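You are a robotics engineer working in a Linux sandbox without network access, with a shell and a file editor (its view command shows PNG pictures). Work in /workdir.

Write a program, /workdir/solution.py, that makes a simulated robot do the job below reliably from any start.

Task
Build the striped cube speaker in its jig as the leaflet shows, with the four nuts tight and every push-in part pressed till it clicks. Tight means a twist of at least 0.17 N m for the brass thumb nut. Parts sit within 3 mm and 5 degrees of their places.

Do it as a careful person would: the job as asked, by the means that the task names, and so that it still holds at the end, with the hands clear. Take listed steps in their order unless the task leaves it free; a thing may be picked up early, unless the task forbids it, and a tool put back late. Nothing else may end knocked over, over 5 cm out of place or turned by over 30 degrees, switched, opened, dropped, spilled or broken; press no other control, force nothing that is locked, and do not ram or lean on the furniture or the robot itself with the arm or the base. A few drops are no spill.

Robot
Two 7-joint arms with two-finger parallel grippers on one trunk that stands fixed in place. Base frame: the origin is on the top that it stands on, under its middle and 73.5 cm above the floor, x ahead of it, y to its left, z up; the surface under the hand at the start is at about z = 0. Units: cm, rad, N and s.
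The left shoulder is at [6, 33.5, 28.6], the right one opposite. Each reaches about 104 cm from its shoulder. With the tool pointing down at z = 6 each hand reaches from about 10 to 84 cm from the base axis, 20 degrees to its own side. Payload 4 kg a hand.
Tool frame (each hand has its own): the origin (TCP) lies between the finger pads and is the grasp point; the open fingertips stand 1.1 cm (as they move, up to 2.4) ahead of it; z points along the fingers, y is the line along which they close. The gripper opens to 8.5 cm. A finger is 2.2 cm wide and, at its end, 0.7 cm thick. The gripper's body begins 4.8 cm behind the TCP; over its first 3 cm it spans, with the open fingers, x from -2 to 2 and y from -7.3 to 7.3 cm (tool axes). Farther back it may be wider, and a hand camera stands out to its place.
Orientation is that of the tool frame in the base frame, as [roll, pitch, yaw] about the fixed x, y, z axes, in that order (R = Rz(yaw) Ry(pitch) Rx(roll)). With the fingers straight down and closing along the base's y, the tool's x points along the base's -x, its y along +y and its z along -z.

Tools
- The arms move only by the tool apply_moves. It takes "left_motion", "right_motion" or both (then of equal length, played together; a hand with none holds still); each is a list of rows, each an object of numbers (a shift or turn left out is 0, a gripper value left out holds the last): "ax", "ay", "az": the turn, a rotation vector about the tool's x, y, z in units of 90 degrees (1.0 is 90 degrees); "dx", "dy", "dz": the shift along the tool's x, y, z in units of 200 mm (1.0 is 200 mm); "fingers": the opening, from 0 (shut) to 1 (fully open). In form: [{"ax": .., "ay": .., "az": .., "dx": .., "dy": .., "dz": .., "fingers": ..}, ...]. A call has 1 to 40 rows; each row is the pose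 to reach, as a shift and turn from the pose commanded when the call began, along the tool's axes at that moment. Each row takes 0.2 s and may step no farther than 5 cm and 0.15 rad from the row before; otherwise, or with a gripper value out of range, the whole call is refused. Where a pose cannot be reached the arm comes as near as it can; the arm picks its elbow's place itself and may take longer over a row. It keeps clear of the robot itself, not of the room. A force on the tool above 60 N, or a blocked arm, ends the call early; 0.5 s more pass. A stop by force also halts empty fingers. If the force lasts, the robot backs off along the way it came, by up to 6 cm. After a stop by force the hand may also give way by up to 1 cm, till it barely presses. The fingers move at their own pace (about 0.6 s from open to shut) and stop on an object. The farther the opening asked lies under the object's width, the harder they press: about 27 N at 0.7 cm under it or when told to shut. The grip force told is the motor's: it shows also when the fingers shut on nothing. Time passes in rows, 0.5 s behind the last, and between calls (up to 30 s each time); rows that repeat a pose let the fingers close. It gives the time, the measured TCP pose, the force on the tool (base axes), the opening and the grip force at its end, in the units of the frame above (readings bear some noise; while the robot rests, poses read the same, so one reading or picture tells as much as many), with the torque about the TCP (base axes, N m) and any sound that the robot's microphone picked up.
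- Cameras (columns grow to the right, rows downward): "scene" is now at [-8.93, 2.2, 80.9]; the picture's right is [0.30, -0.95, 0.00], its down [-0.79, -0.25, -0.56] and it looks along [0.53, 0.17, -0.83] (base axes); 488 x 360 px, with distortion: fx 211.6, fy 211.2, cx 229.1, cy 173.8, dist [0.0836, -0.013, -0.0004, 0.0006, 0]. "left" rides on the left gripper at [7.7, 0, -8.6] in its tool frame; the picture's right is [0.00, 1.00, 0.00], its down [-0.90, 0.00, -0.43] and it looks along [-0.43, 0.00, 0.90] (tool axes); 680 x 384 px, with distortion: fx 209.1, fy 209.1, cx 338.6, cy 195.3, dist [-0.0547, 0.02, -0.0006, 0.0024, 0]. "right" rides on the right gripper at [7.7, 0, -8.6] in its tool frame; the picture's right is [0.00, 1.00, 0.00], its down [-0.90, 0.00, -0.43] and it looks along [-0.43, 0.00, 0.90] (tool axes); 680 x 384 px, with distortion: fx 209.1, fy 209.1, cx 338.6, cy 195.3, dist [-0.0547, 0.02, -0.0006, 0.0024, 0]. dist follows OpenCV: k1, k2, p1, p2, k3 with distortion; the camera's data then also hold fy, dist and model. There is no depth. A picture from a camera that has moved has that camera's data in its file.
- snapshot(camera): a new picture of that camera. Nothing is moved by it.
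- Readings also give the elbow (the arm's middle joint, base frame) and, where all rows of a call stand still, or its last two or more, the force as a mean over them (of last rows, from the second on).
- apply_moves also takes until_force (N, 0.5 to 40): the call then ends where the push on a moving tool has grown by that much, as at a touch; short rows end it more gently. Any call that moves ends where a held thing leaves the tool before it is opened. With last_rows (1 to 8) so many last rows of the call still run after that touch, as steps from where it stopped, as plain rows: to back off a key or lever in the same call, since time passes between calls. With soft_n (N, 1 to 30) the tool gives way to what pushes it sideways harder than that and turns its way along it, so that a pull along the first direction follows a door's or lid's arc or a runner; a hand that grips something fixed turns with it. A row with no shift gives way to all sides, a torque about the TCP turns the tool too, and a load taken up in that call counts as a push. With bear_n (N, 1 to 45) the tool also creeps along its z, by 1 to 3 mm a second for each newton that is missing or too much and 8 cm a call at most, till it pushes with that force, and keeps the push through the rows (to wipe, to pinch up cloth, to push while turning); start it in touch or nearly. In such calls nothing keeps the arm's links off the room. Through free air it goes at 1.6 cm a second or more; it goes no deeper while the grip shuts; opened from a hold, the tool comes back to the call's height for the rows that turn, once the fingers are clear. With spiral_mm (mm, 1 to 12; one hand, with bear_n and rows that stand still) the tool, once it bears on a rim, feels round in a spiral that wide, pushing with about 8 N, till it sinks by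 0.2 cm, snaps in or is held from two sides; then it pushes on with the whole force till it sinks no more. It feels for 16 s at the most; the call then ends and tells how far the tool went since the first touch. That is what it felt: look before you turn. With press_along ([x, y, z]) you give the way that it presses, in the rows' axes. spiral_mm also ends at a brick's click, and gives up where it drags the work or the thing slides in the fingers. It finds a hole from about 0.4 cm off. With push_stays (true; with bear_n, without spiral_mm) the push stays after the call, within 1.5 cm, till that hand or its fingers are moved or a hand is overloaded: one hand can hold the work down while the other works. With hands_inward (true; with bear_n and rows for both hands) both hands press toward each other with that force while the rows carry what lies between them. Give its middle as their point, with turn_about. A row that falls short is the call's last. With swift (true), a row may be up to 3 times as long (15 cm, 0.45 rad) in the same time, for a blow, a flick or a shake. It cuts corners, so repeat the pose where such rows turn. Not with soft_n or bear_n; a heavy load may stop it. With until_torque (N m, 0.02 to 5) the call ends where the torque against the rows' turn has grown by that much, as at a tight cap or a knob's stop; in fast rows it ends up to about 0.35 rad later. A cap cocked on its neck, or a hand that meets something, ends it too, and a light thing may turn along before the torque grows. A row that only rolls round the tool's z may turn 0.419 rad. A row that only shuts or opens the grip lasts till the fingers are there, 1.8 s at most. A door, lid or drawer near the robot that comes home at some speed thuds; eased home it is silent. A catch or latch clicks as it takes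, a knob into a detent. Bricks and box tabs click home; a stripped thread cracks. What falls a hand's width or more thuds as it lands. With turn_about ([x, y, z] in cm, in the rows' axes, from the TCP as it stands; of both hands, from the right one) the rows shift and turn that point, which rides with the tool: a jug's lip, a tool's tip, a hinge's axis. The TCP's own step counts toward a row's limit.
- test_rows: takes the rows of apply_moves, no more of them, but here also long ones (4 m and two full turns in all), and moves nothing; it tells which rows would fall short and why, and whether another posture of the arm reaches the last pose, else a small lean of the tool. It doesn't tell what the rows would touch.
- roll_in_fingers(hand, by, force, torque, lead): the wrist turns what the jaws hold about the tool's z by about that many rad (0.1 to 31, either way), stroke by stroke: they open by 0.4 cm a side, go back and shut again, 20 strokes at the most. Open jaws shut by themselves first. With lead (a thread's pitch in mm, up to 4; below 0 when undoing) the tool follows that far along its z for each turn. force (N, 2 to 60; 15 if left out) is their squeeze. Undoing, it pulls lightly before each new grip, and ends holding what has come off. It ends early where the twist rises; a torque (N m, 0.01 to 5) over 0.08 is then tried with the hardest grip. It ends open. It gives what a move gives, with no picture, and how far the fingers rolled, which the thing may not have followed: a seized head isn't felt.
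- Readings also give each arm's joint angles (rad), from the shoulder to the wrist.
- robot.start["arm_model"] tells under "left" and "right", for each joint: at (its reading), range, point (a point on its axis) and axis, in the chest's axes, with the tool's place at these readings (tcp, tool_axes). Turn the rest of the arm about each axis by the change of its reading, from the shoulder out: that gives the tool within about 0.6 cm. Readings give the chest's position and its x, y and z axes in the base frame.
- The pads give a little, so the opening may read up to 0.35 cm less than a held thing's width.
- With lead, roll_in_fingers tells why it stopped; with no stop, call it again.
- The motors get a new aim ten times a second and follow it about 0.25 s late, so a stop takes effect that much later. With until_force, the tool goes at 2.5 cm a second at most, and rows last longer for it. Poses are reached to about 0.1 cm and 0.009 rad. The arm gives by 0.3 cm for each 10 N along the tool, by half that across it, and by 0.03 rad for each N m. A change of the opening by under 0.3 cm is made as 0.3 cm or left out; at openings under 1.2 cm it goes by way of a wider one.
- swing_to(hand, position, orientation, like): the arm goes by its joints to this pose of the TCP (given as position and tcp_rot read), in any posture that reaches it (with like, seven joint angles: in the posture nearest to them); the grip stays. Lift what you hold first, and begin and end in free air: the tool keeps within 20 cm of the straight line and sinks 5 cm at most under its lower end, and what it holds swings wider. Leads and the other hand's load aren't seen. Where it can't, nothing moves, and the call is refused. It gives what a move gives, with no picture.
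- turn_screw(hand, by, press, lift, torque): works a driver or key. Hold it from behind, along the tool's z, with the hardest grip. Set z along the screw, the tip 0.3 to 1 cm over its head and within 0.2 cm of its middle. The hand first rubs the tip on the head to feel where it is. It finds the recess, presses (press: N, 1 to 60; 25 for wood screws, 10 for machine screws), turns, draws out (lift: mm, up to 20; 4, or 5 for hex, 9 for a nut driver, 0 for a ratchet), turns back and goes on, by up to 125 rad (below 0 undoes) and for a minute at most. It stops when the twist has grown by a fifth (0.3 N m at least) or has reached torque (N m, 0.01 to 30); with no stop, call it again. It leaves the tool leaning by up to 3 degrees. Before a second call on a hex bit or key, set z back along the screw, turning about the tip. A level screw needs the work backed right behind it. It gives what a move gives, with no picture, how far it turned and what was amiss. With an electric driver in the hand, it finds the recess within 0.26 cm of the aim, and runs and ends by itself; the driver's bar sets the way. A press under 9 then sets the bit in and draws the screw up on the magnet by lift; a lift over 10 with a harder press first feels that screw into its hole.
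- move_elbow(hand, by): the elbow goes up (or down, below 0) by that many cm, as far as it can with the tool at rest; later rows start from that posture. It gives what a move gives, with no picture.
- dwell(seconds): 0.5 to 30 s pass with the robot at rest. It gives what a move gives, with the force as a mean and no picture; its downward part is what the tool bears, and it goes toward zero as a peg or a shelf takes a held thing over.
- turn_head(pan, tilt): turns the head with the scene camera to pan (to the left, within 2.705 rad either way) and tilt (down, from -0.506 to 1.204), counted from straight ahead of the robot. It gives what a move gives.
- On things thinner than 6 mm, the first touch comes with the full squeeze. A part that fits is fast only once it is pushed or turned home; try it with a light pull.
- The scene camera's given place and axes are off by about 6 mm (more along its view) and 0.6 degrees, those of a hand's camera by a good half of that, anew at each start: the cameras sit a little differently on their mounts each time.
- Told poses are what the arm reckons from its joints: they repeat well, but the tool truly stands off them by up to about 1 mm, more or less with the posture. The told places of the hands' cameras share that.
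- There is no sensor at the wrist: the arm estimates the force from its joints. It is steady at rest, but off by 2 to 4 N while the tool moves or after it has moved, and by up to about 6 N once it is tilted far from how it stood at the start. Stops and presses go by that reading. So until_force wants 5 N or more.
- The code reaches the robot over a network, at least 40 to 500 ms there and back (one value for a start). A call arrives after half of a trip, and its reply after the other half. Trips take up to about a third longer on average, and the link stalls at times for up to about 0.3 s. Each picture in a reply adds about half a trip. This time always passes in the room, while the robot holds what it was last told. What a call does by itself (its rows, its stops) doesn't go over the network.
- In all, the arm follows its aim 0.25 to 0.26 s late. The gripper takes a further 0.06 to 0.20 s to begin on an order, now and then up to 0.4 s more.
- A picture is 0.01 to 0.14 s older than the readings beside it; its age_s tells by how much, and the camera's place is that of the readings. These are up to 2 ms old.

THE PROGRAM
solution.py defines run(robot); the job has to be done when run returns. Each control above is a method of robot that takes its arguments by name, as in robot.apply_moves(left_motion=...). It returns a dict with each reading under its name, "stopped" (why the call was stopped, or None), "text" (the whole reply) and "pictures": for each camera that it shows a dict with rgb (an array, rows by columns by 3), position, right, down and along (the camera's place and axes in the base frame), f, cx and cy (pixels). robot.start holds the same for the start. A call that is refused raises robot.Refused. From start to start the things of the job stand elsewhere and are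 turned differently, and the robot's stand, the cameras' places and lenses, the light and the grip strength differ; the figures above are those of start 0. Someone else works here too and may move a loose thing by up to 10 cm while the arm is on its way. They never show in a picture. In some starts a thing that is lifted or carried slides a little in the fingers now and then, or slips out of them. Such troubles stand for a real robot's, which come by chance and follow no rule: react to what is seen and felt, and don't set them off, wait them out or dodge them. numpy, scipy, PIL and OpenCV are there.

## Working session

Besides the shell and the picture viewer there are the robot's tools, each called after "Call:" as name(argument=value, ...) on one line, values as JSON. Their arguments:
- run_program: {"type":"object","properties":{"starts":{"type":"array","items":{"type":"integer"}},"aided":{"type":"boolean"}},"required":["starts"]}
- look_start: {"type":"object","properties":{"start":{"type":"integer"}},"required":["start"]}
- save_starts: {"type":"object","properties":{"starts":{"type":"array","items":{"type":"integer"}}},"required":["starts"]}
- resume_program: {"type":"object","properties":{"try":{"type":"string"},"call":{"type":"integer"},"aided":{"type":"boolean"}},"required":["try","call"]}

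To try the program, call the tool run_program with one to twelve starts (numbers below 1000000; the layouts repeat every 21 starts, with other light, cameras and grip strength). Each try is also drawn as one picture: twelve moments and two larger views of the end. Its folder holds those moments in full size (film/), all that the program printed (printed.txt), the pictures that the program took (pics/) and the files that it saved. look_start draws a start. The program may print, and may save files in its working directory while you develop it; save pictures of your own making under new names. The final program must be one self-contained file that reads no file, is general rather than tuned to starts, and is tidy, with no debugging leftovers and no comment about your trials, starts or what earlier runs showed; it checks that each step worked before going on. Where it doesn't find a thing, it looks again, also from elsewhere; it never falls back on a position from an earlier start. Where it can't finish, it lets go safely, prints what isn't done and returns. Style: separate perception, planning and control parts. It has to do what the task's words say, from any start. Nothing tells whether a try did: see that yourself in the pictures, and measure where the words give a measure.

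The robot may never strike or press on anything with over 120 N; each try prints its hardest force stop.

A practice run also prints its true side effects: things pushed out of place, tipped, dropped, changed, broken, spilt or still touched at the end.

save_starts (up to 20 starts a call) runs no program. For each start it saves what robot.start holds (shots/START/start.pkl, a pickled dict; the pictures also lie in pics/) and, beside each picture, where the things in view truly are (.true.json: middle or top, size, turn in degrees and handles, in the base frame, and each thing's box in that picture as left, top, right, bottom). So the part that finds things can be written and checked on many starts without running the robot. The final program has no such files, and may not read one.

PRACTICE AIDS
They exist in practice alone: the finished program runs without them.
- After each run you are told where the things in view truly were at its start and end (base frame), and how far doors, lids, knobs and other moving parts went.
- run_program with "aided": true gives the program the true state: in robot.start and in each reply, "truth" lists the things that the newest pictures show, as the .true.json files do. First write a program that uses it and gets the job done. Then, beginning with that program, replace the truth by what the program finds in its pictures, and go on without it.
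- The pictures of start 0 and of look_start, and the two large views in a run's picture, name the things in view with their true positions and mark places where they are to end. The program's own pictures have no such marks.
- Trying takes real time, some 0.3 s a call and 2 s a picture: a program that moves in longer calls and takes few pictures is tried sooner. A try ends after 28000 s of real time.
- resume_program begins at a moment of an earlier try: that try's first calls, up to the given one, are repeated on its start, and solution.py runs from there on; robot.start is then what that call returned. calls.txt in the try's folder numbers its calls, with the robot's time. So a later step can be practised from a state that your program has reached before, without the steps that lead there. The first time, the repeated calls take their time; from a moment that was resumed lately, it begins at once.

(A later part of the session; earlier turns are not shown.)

View /workdir/dev/v/m_scene.png

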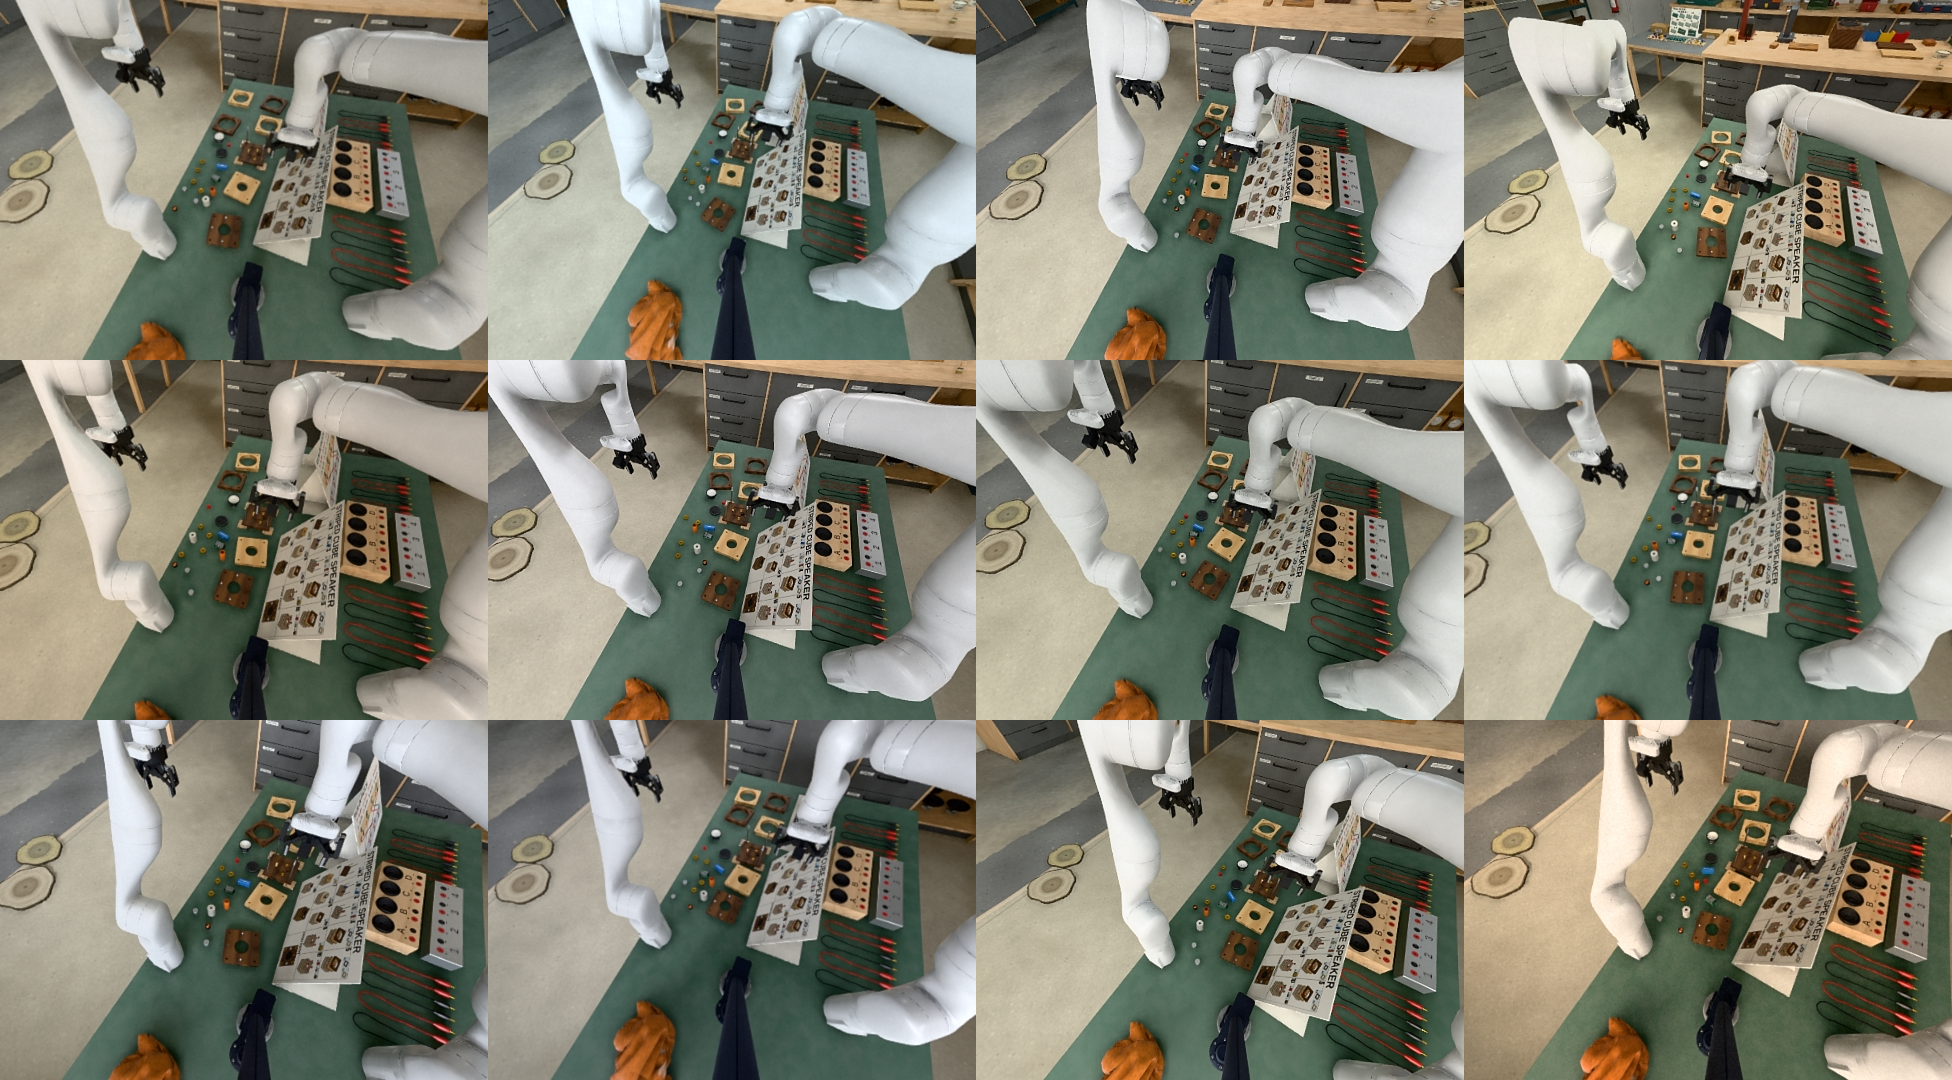

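```bash
cd /workdir; cat > dev/xlib.py <<'E'
import numpy as np, cv2, pickle, time
from scipy.spatial.transform import Rotation as Rot

def rpy(r): return Rot.from_euler('xyz', r).as_matrix()
def Rz(a): return Rot.from_euler('z', a).as_matrix()
DOWN = np.array([[-1.,0,0],[0,1,0],[0,0,-1]])
def down(yaw, tilt=0.0):
    return Rz(yaw) @ DOWN @ Rot.from_euler('y', tilt).as_matrix()
CAM = np.array([7.7,0,-8.6])

class H:
    def __init__(s, robot, name):
        s.r=robot; s.n=name; s.last=robot.start
        s.p=np.array(robot.start[name+'_position'],float); s.R=rpy(robot.start[name+'_tcp_rot'])
    def meas(s): return np.array(s.last[s.n+'_position'],float), rpy(s.last[s.n+'_tcp_rot'])
    def rows(s, p, R, f=None, step=4.0, ang=0.13, hold=0):
        d=s.R.T@(np.array(p,float)-s.p); w=Rot.from_matrix(s.R.T@R).as_rotvec()
        n=max(1,int(np.ceil(max(np.linalg.norm(d)/step,np.linalg.norm(w)/ang))))
        out=[]
        for i in list(range(1,n+1))+[n]*hold:
            t=i/n
            r=dict(dx=d[0]*t/20,dy=d[1]*t/20,dz=d[2]*t/20,ax=w[0]*t/(np.pi/2),ay=w[1]*t/(np.pi/2),az=w[2]*t/(np.pi/2))
            r={k:float(v) for k,v in r.items()}
            if f is not None: r['fingers']=float(f)
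            out.append(r)
        return out
    def go(s,p,R=None,f=None,step=4.0,hold=0,**kw):
        R=s.R if R is None else R
        rows=s.rows(p,R,f,step,hold=hold)
        if len(rows)>40:
            w=Rot.from_matrix(s.R.T@R).as_rotvec()
            s.go((s.p+np.array(p))/2, s.R@Rot.from_rotvec(w/2).as_matrix(), f, step)
            return s.go(p,R,f,step,hold,**kw)
        s.last=s.r.apply_moves(**{s.n+'_motion':rows},**kw)
        mp,mR=s.meas()
        if s.last['stopped'] or np.linalg.norm(mp-p)>0.5: s.p,s.R=mp,mR
        else: s.p,s.R=np.array(p,float),R
        print('go',np.round(p,2),'->',mp,s.last[s.n+'_tcp_rot'],s.last['stopped'],s.last[s.n+'_joint angles'],s.last[s.n+'_contact_force'],s.last['time'],list(s.last.get('pictures',{})))
        return s.last
    def snap(s,name):
        r=s.r.snapshot(camera=s.n)
        pickle.dump(r,open(name+'.pkl','wb'))
        return r
E
cat > dev/e1.py <<'E'
def run(robot):
    L=H(robot,'left'); Rr=H(robot,'right')
    Rr.go([37,-1.8,42]); r=Rr.go([35,-35,42])
    print(r['text']); print(r.keys())
    r=robot.snapshot(camera='scene'); print(r['text'])
    i=0
    for x in (20,30,42):
      for y,z in ((8,22),(10,13)):
        R=down(-np.pi/2,-0.6)
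        if i==0: L.go([30,30,32],down(-np.pi/2))
        L.go([x,y+2,z+2],R); L.snap(f'v{i}'); i+=1
    L.go([42,16,32]); L.go([68,14,25]); L.snap(f'v{i}'); i+=1
    L.go([60,15,30],down(-np.pi/2)); L.snap(f'v{i}'); i+=1
    L.go([60,15,20],down(0)); L.snap(f'v{i}'); i+=1
    L.go([66,13,16],down(0)); L.snap(f'v{i}'); i+=1
    L.go([66,13,22],down(0));
    for p in ([44,28,10],[32,28,10],[42,14,10],[24,14,10]):
        L.go([p[0],p[1],20]);L.go(p,down(0)); L.snap(f'v{i}'); i+=1
    L.go([30,25,25])
E
cat dev/xlib.py dev/e1.py > solution.py; python3 -c "
exec(open('dev/xlib.py').read())
R=down(-np.pi/2,-0.6);print(R.round(2), R@[-.43,0,.9], R@CAM)
R=down(-np.pi/2,0.6);print(R.round(2), R@[-.43,0,.9], R@CAM)
"
```

```text
[[-0.    1.    0.  ]
 [ 0.83  0.   -0.56]
 [-0.56  0.   -0.83]] [ 1.91640601e-16 -8.63072540e-01 -5.00005790e-01] [-2.48934418e-15  1.12110095e+01  2.75013924e+00]
[[-0.    1.   -0.  ]
 [ 0.83  0.    0.56]
 [ 0.56  0.   -0.83]] [-3.40358656e-17  1.53283912e-01 -9.85598317e-01] [-3.32880160e-16  1.49915896e+00  1.14456333e+01]
```

Call:
run_program(starts=[0], aided=true)

```text
start 0: the program ran to its end; ended at 51 s after 39 calls; force stops 0; side effects: none; picture: runs/003_start0/film.png
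truly, at the start (base frame, cm): felt damper middle [26.2, 24.1, 2.0], turned -178.0 degrees; birch ring middle [95.4, 29.0, 1.0], turned 178.0 degrees; walnut ring middle [72.5, 30.3, 1.0], turned 172.0 degrees; birch ring middle [77.6, 8.9, 1.0], turned 178.0 degrees; walnut ring middle [95.5, 9.7, 1.0], turned 166.0 degrees; birch driver board middle [37.6, 12.0, 0.8], turned 170.0 degrees; white cone driver middle [61.0, 30.5, 1.8], turned 176.0 degrees; walnut front plate middle [17.6, 13.5, 1.0], turned -171.0 degrees; battery pack middle [45.1, 23.8, 1.1], turned -175.0 degrees; amplifier module middle [38.3, 24.5, 1.1], turned 168.0 degrees; port tube middle [31.0, 23.0, 2.4], turned 175.0 degrees; brass thumb nut middle [45.4, 33.5, 0.7], turned 152.0 degrees; brass thumb nut middle [40.3, 33.7, 0.7], turned -179.0 degrees; brass thumb nut middle [34.0, 33.1, 0.7], turned -164.0 degrees; brass thumb nut middle [30.6, 28.3, 0.7], turned -175.0 degrees; copper dome tweeter middle [20.0, 35.3, 0.9], turned -158.0 degrees
truly, at the end (base frame, cm): felt damper middle [26.2, 24.1, 2.0], turned -178.0 degrees; birch ring middle [95.4, 29.0, 1.0], turned 178.0 degrees; walnut ring middle [72.5, 30.3, 1.0], turned 172.0 degrees; birch ring middle [77.6, 8.9, 1.0], turned 178.0 degrees; walnut ring middle [95.5, 9.7, 1.0], turned 166.0 degrees; birch driver board middle [37.6, 12.0, 0.8], turned 170.0 degrees; white cone driver middle [61.0, 30.5, 1.8], turned 176.0 degrees; walnut front plate middle [17.6, 13.5, 1.0], turned -171.0 degrees; battery pack middle [45.1, 23.8, 1.1], turned -175.0 degrees; amplifier module middle [38.3, 24.5, 1.1], turned 168.0 degrees; port tube middle [31.0, 23.0, 2.4], turned 175.0 degrees; brass thumb nut middle [45.4, 33.5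, 0.7], turned 152.0 degrees; brass thumb nut middle [40.3, 33.7, 0.7], turned -179.0 degrees; brass thumb nut middle [34.0, 33.1, 0.7], turned -164.0 degrees; brass thumb nut middle [30.6, 28.3, 0.7], turned -175.0 degrees; copper dome tweeter middle [20.0, 35.3, 0.9], turned -158.0 degrees
ne [-0.229, 0.312, -0.447, 2.429, -1.019, 0.545, -0.841] [1.6, -0.9, 0.7] 15.9 []
go [42 10 24] -> [41.97  9.91 23.96] [-3.136, 0.597, 1.571] None [-0.091, 0.305, -0.309, 1.944, -0.651, 0.897, -1.354] [1.8, -0.6, 0.9] 17.7 []
go [42 12 15] -> [41.98 12.   14.93] [-3.136, 0.602, 1.571] None [-0.157, 0.483, -0.333, 2.077, -0.763, 0.668, -1.08] [2.0, -1.6, 1.3] 19.3 []
go [42 16 32] -> [41.98 16.   32.01] [3.142, 0.597, 1.571] None [-0.211, 0.18, -0.232, 1.803, -0.597, 1.216, -1.361] [2.7, -1.4, -1.3] 21.3 []
go [68 14 25] -> [68.   13.94 24.98] [-3.14, 0.599, 1.571] None [-0.038, 0.846, -0.154, 0.929, -0.496, 1.363, -1.531] [2.1, -2.1, -0.1] 24.2 []
go [60 15 30] -> [60.06 14.97 29.86] [-3.14, 0.0, 1.571] None [0.358, 0.653, 0.084, 0.956, -0.051, 1.536, -1.861] [0.9, -0.3, -0.4] 27.0 []
go [60 15 20] -> [59.98 14.94 19.93] [-3.139, -0.005, 3.138] None [0.73, 0.808, 0.864, 1.208, -0.595, 1.381, -3.058] [0.9, -0.3, 0.8] 30.6 []
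go [66 13 16] -> [66.04 13.02 15.81] [3.141, -0.005, -3.138] None [0.674, 1.033, 1.002, 0.948, -0.812, 1.499, -3.063] [-0.2, 1.5, -0.2] 32.0 []
go [66 13 22] -> [65.99 12.94 21.89] [-3.14, -0.002, -3.138] None [0.682, 1.028, 1.192, 0.833, -0.93, 1.684, -3.063] [-0.3, -0.7, -1.3] 33.4 []
go [44 28 20] -> [44.09 28.   20.02] [3.142, -0.003, -3.14] None [1.049, 0.658, 1.452, 1.897, -0.695, 1.244, -2.51] [0.3, -0.7, -2.0] 36.3 []
go [44 28 10] -> [44.05 28.03  9.94] [3.142, -0.003, -3.14] None [0.922, 0.796, 1.248, 2.039, -0.911, 1.03, -2.349] [0.3, -0.5, 0.5] 37.8 []
go [32 28 20] -> [32.03 27.95 19.99] [-3.14, 0.003, -3.138] None [1.499, 0.515, 1.829, 2.232, -0.56, 1.121, -2.513] [0.7, 0.9, -0.6] 39.6 []
go [32 28 10] -> [32.13 27.98 10.04] [3.14, -0.005, -3.139] None [1.152, 0.625, 1.388, 2.395, -0.876, 0.843, -2.271] [-0.7, 0.7, 1.3] 40.9 []
go [42 14 20] -> [42.02 13.91 19.97] [3.136, -0.004, -3.14] None [1.358, 0.73, 1.454, 1.822, -0.749, 1.309, -2.848] [-0.2, -0.5, -1.5] 43.0 []
go [42 14 10] -> [41.98 13.98  9.95] [-3.141, -0.002, -3.14] None [1.264, 0.859, 1.276, 1.965, -0.948, 1.101, -2.707] [1.1, 1.4, 0.2] 45.0 []
go [24 14 20] -> [23.95 13.87 19.99] [-3.14, 0.002, -3.14] None [2.019, 0.763, 1.979, 2.238, -0.712, 1.337, -2.857] [1.7, 0.3, -0.8] 47.2 []
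go [24 14 10] -> [23.98 14.02 10.02] [3.14, -0.003, -3.138] None [1.819, 0.873, 1.656, 2.41, -1.007, 1.124, -2.655] [-0.3, 0.1, 0.3] 48.5 []
go [30 25 25] -> [29.97 24.94 25.06] [-3.138, -0.002, -3.14] None [1.74, 0.569, 2.073, 2.14, -0.51, 1.335, -2.604] [0.9, -1.8, -1.8] 50.5 []
```

```bash
cd /workdir; ls -R runs/003_start0 | head -80; cat runs/003_start0/printed.txt | head -60; cat runs/003_start0/calls.txt | head
```

```text
runs/003_start0:
calls.txt
film
film.png
pics
printed.txt
solution.py
v0.pkl
v1.pkl
v10.pkl
v11.pkl
v12.pkl
v13.pkl
v2.pkl
v3.pkl
v4.pkl
v5.pkl
v6.pkl
v7.pkl
v8.pkl
v9.pkl

runs/003_start0/film:
00_0s.png
01_5s.png
02_10s.png
03_16s.png
04_21s.png
05_27s.png
06_27s.png
07_32s.png
08_38s.png
09_43s.png
10_49s.png
11_51s.png

runs/003_start0/pics:
000_left.json
000_left.png
000_right.json
000_right.png
000_scene.json
000_scene.png
003_scene.json
003_scene.png
007_left.json
007_left.png
009_left.json
009_left.png
011_left.json
011_left.png
014_left.json
014_left.png
016_left.json
016_left.png
018_left.json
018_left.png
022_left.json
022_left.png
025_left.json
025_left.png
027_left.json
027_left.png
030_left.json
030_left.png
035_left.json
035_left.png
038_left.json
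038_left.png
042_left.json
042_left.png
046_left.json
046_left.png
go [37.  -1.8 42. ] -> [36.99 -1.83 42.  ] [3.14, 0.002, 3.141] None [0.744, 0.311, -0.065, 1.124, 0.021, 1.705, 2.339] [-0.2, -0.8, 0.7] 1.5 []
go [ 35 -35  42] -> [ 35.01 -34.97  42.  ] [3.14, 0.0, 3.141] None [1.047, -0.148, 0.958, 1.574, 0.12, 1.653, 3.056] [0.0, 1.2, 1.7] 4.8 []
time: 4.8
left_position: [47.2, 50.84, 32.93]
left_tcp_rot: [3.142, 0.0, -3.142]
left_contact_force: [-0.1, -0.3, 0.1]
left_torque: [0.04, -0.04, 0.0]
left_opening: 8.52
left_grasp_force: 0.0
left_joint angles: [-0.056, 0.351, 0.522, 1.395, -0.173, 1.442, -2.567]
left_elbow: [20.71, 34.51, 68.0]
right_position: [35.01, -34.97, 42.0]
right_tcp_rot: [3.14, 0.0, 3.141]
right_contact_force: [0.0, 1.2, 1.7]
right_torque: [-0.08, -0.05, 0.02]
right_opening: 8.52
right_grasp_force: 0.0
right_joint angles: [1.047, -0.148, 0.958, 1.574, 0.12, 1.653, 3.056]
right_elbow: [3.91, -38.31, 70.3]
right joints allow a turn about the tool's z of: [6.109, -0.873]
chest position: [0.01, -0.0, 28.59]
chest axes: [[1.0, 0.0, 0.0], [0.0, 1.0, 0.0], [0.0, 0.0, 1.0]]
head pan, tilt: [0.302, 0.981]
dict_keys(['stopped', 'text', 'time', 'left_position', 'left_tcp_rot', 'left_contact_force', 'left_torque', 'left_opening', 'left_grasp_force', 'left_joint angles', 'left_elbow', 'right_position', 'right_tcp_rot', 'right_contact_force', 'right_torque', 'right_opening', 'right_grasp_force', 'right_joint angles', 'right_elbow', "right joints allow a turn about the tool's z of", 'chest position', 'chest axes', 'head pan, tilt', 'truth', 'pictures'])
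taken
go [30 30 32] -> [29.94 29.99 32.  ] [3.142, -0.007, 1.569] None [0.281, -0.159, 0.127, 1.96, 0.028, 1.34, -1.731] [1.3, 1.2, 0.5] 8.4 []
go [20 10 24] -> [20.01 10.02 23.97] [3.138, 0.597, 1.57] None [0.539, -0.227, 0.127, 2.489, -0.773, 0.775, -1.445] [2.7, -1.3, 0.8] 10.4 []
go [20 12 15] -> [19.98 10.49 21.83] [3.14, 0.6, 1.57] None [-0.15, -0.173, -0.403, 2.534, -0.934, 0.845, -1.152] [2.4, -2.5, 2.4] 12.7 []
go [30 10 24] -> [30.06  9.98 23.95] [-3.137, 0.598, 1.572] None [-0.157, 0.051, -0.391, 2.262, -0.785, 0.855, -1.265] [0.6, -1.9, -0.6] 14.3 []
go [30 12 15] -> [30.01 12.   14.92] [-3.136, 0.602, 1.571] None [-0.229, 0.312, -0.447, 2.429, -1.019, 0.545, -0.841] [1.6, -0.9, 0.7] 15.9 []
go [42 10 24] -> [41.97  9.91 23.96] [-3.136, 0.597, 1.571] None [-0.091, 0.305, -0.309, 1.944, -0.651, 0.897, -1.354] [1.8, -0.6, 0.9] 17.7 []
go [42 12 15] -> [41.98 12.   14.93] [-3.136, 0.602, 1.571] None [-0.157, 0.483, -0.333, 2.077, -0.763, 0.668, -1.08] [2.0, -1.6, 1.3] 19.3 []
go [42 16 32] -> [41.98 16.   32.01] [3.142, 0.597, 1.571] None [-0.211, 0.18, -0.232, 1.803, -0.597, 1.216, -1.361] [2.7, -1.4, -1.3] 21.3 []
go [68 14 25] -> [68.   13.94 24.98] [-3.14, 0.599, 1.571] None [-0.038, 0.846, -0.154, 0.929, -0.496, 1.363, -1.531] [2.1, -2.1, -0.1] 24.2 []
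go [60 15 30] -> [60.06 14.97 29.86] [-3.14, 0.0, 1.571] None [0.358, 0.653, 0.084, 0.956, -0.051, 1.536, -1.861] [0.9, -0.3, -0.4] 27.0 []
go [60 15 20] -> [59.98 14.94 19.93] [-3.139, -0.005, 3.138] None [0.73, 0.808, 0.864, 1.208, -0.595, 1.381, -3.058] [0.9, -0.3, 0.8] 30.6 []
go [66 13 16] -> [66.04 13.02 15.81] [3.141, -0.005, -3.138] None [0.674, 1.033, 1.002, 0.948, -0.812, 1.499, -3.063] [-0.2, 1.5, -0.2] 32.0 []
go [66 13 22] -> [65.99 12.94 21.89] [-3.14, -0.002, -3.138] None [0.682, 1.028, 1.192, 0.833, -0.93, 1.684, -3.063] [-0.3, -0.7, -1.3] 33.4 []
go [44 28 20] -> [44.09 28.   20.02] [3.142, -0.003, -3.14] None [1.049, 0.658, 1.452, 1.897, -0.695, 1.244, -2.51] [0.3, -0.7, -2.0] 36.3 []
go [44 28 10] -> [44.05 28.03  9.94] [3.142, -0.003, -3.14] None [0.922, 0.796, 1.248, 2.039, -0.911, 1.03, -2.349] [0.3, -0.5, 0.5] 37.8 []
go [32 28 20] -> [32.03 27.95 19.99] [-3.14, 0.003, -3.138] None [1.499, 0.515, 1.829, 2.232, -0.56, 1.121, -2.513] [0.7, 0.9, -0.6] 39.6 []
go [32 28 10] -> [32.13 27.98 10.04] [3.14, -0.005, -3.139] None [1.152, 0.625, 1.388, 2.395, -0.876, 0.843, -2.271] [-0.7, 0.7, 1.3] 40.9 []
go [42 14 20] -> [42.02 13.91 19.97] [3.136, -0.004, -3.14] None [1.358, 0.73, 1.454, 1.822, -0.749, 1.309, -2.848] [-0.2, -0.5, -1.5] 43.0 []
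go [42 14 10] -> [41.98 13.98  9.95] [-3.141, -0.002, -3.14] None [1.264, 0.859, 1.276, 1.965, -0.948, 1.101, -2.707] [1.1, 1.4, 0.2] 45.0 []
go [24 14 20] -> [23.95 13.87 19.99] [-3.14, 0.002, -3.14] None [2.019, 0.763, 1.979, 2.238, -0.712, 1.337, -2.857] [1.7, 0.3, -0.8] 47.2 []
go [24 14 10] -> [23.98 14.02 10.02] [3.14, -0.003, -3.138] None [1.819, 0.873, 1.656, 2.41, -1.007, 1.124, -2.655] [-0.3, 0.1, 0.3] 48.5 []
go [30 25 25] -> [29.97 24.94 25.06] [-3.138, -0.002, -3.14] None [1.74, 0.569, 2.073, 2.14, -0.51, 1.335, -2.604] [0.9, -1.8, -1.8] 50.5 []
1 1.5 s apply_moves
2 4.8 s apply_moves
3 5.0 s snapshot
4 8.4 s apply_moves
5 10.4 s apply_moves
6 10.6 s snapshot
7 12.7 s apply_moves
8 12.9 s snapshot
9 14.3 s apply_moves
10 14.5 s snapshot
```

View /workdir/runs/003_start0/film.png

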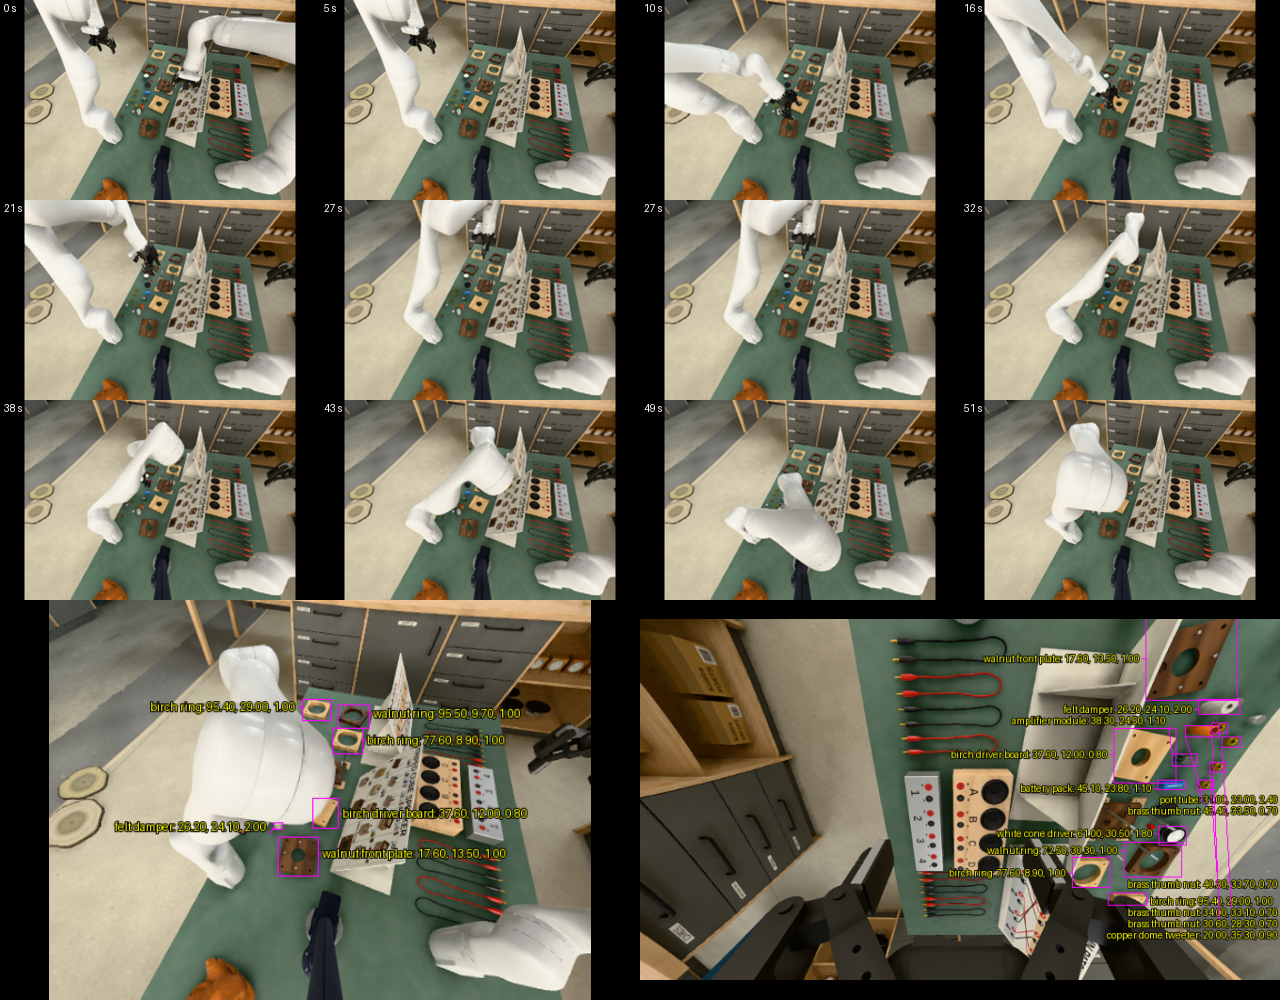

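```bash
cd /workdir; python3 -c "
import pickle,numpy as np,cv2
for i in range(14):
  im=pickle.load(open(f'runs/003_start0/v{i}.pkl','rb'))['pictures']['left']['rgb'][...,::-1]
  if i<8: im=im[::-1,::-1]
  cv2.imwrite(f'dev/v/v{i}.png',cv2.resize(im,None,fx=2.5,fy=2.5,interpolation=cv2.INTER_CUBIC))
"
```

```text
(no output)
```

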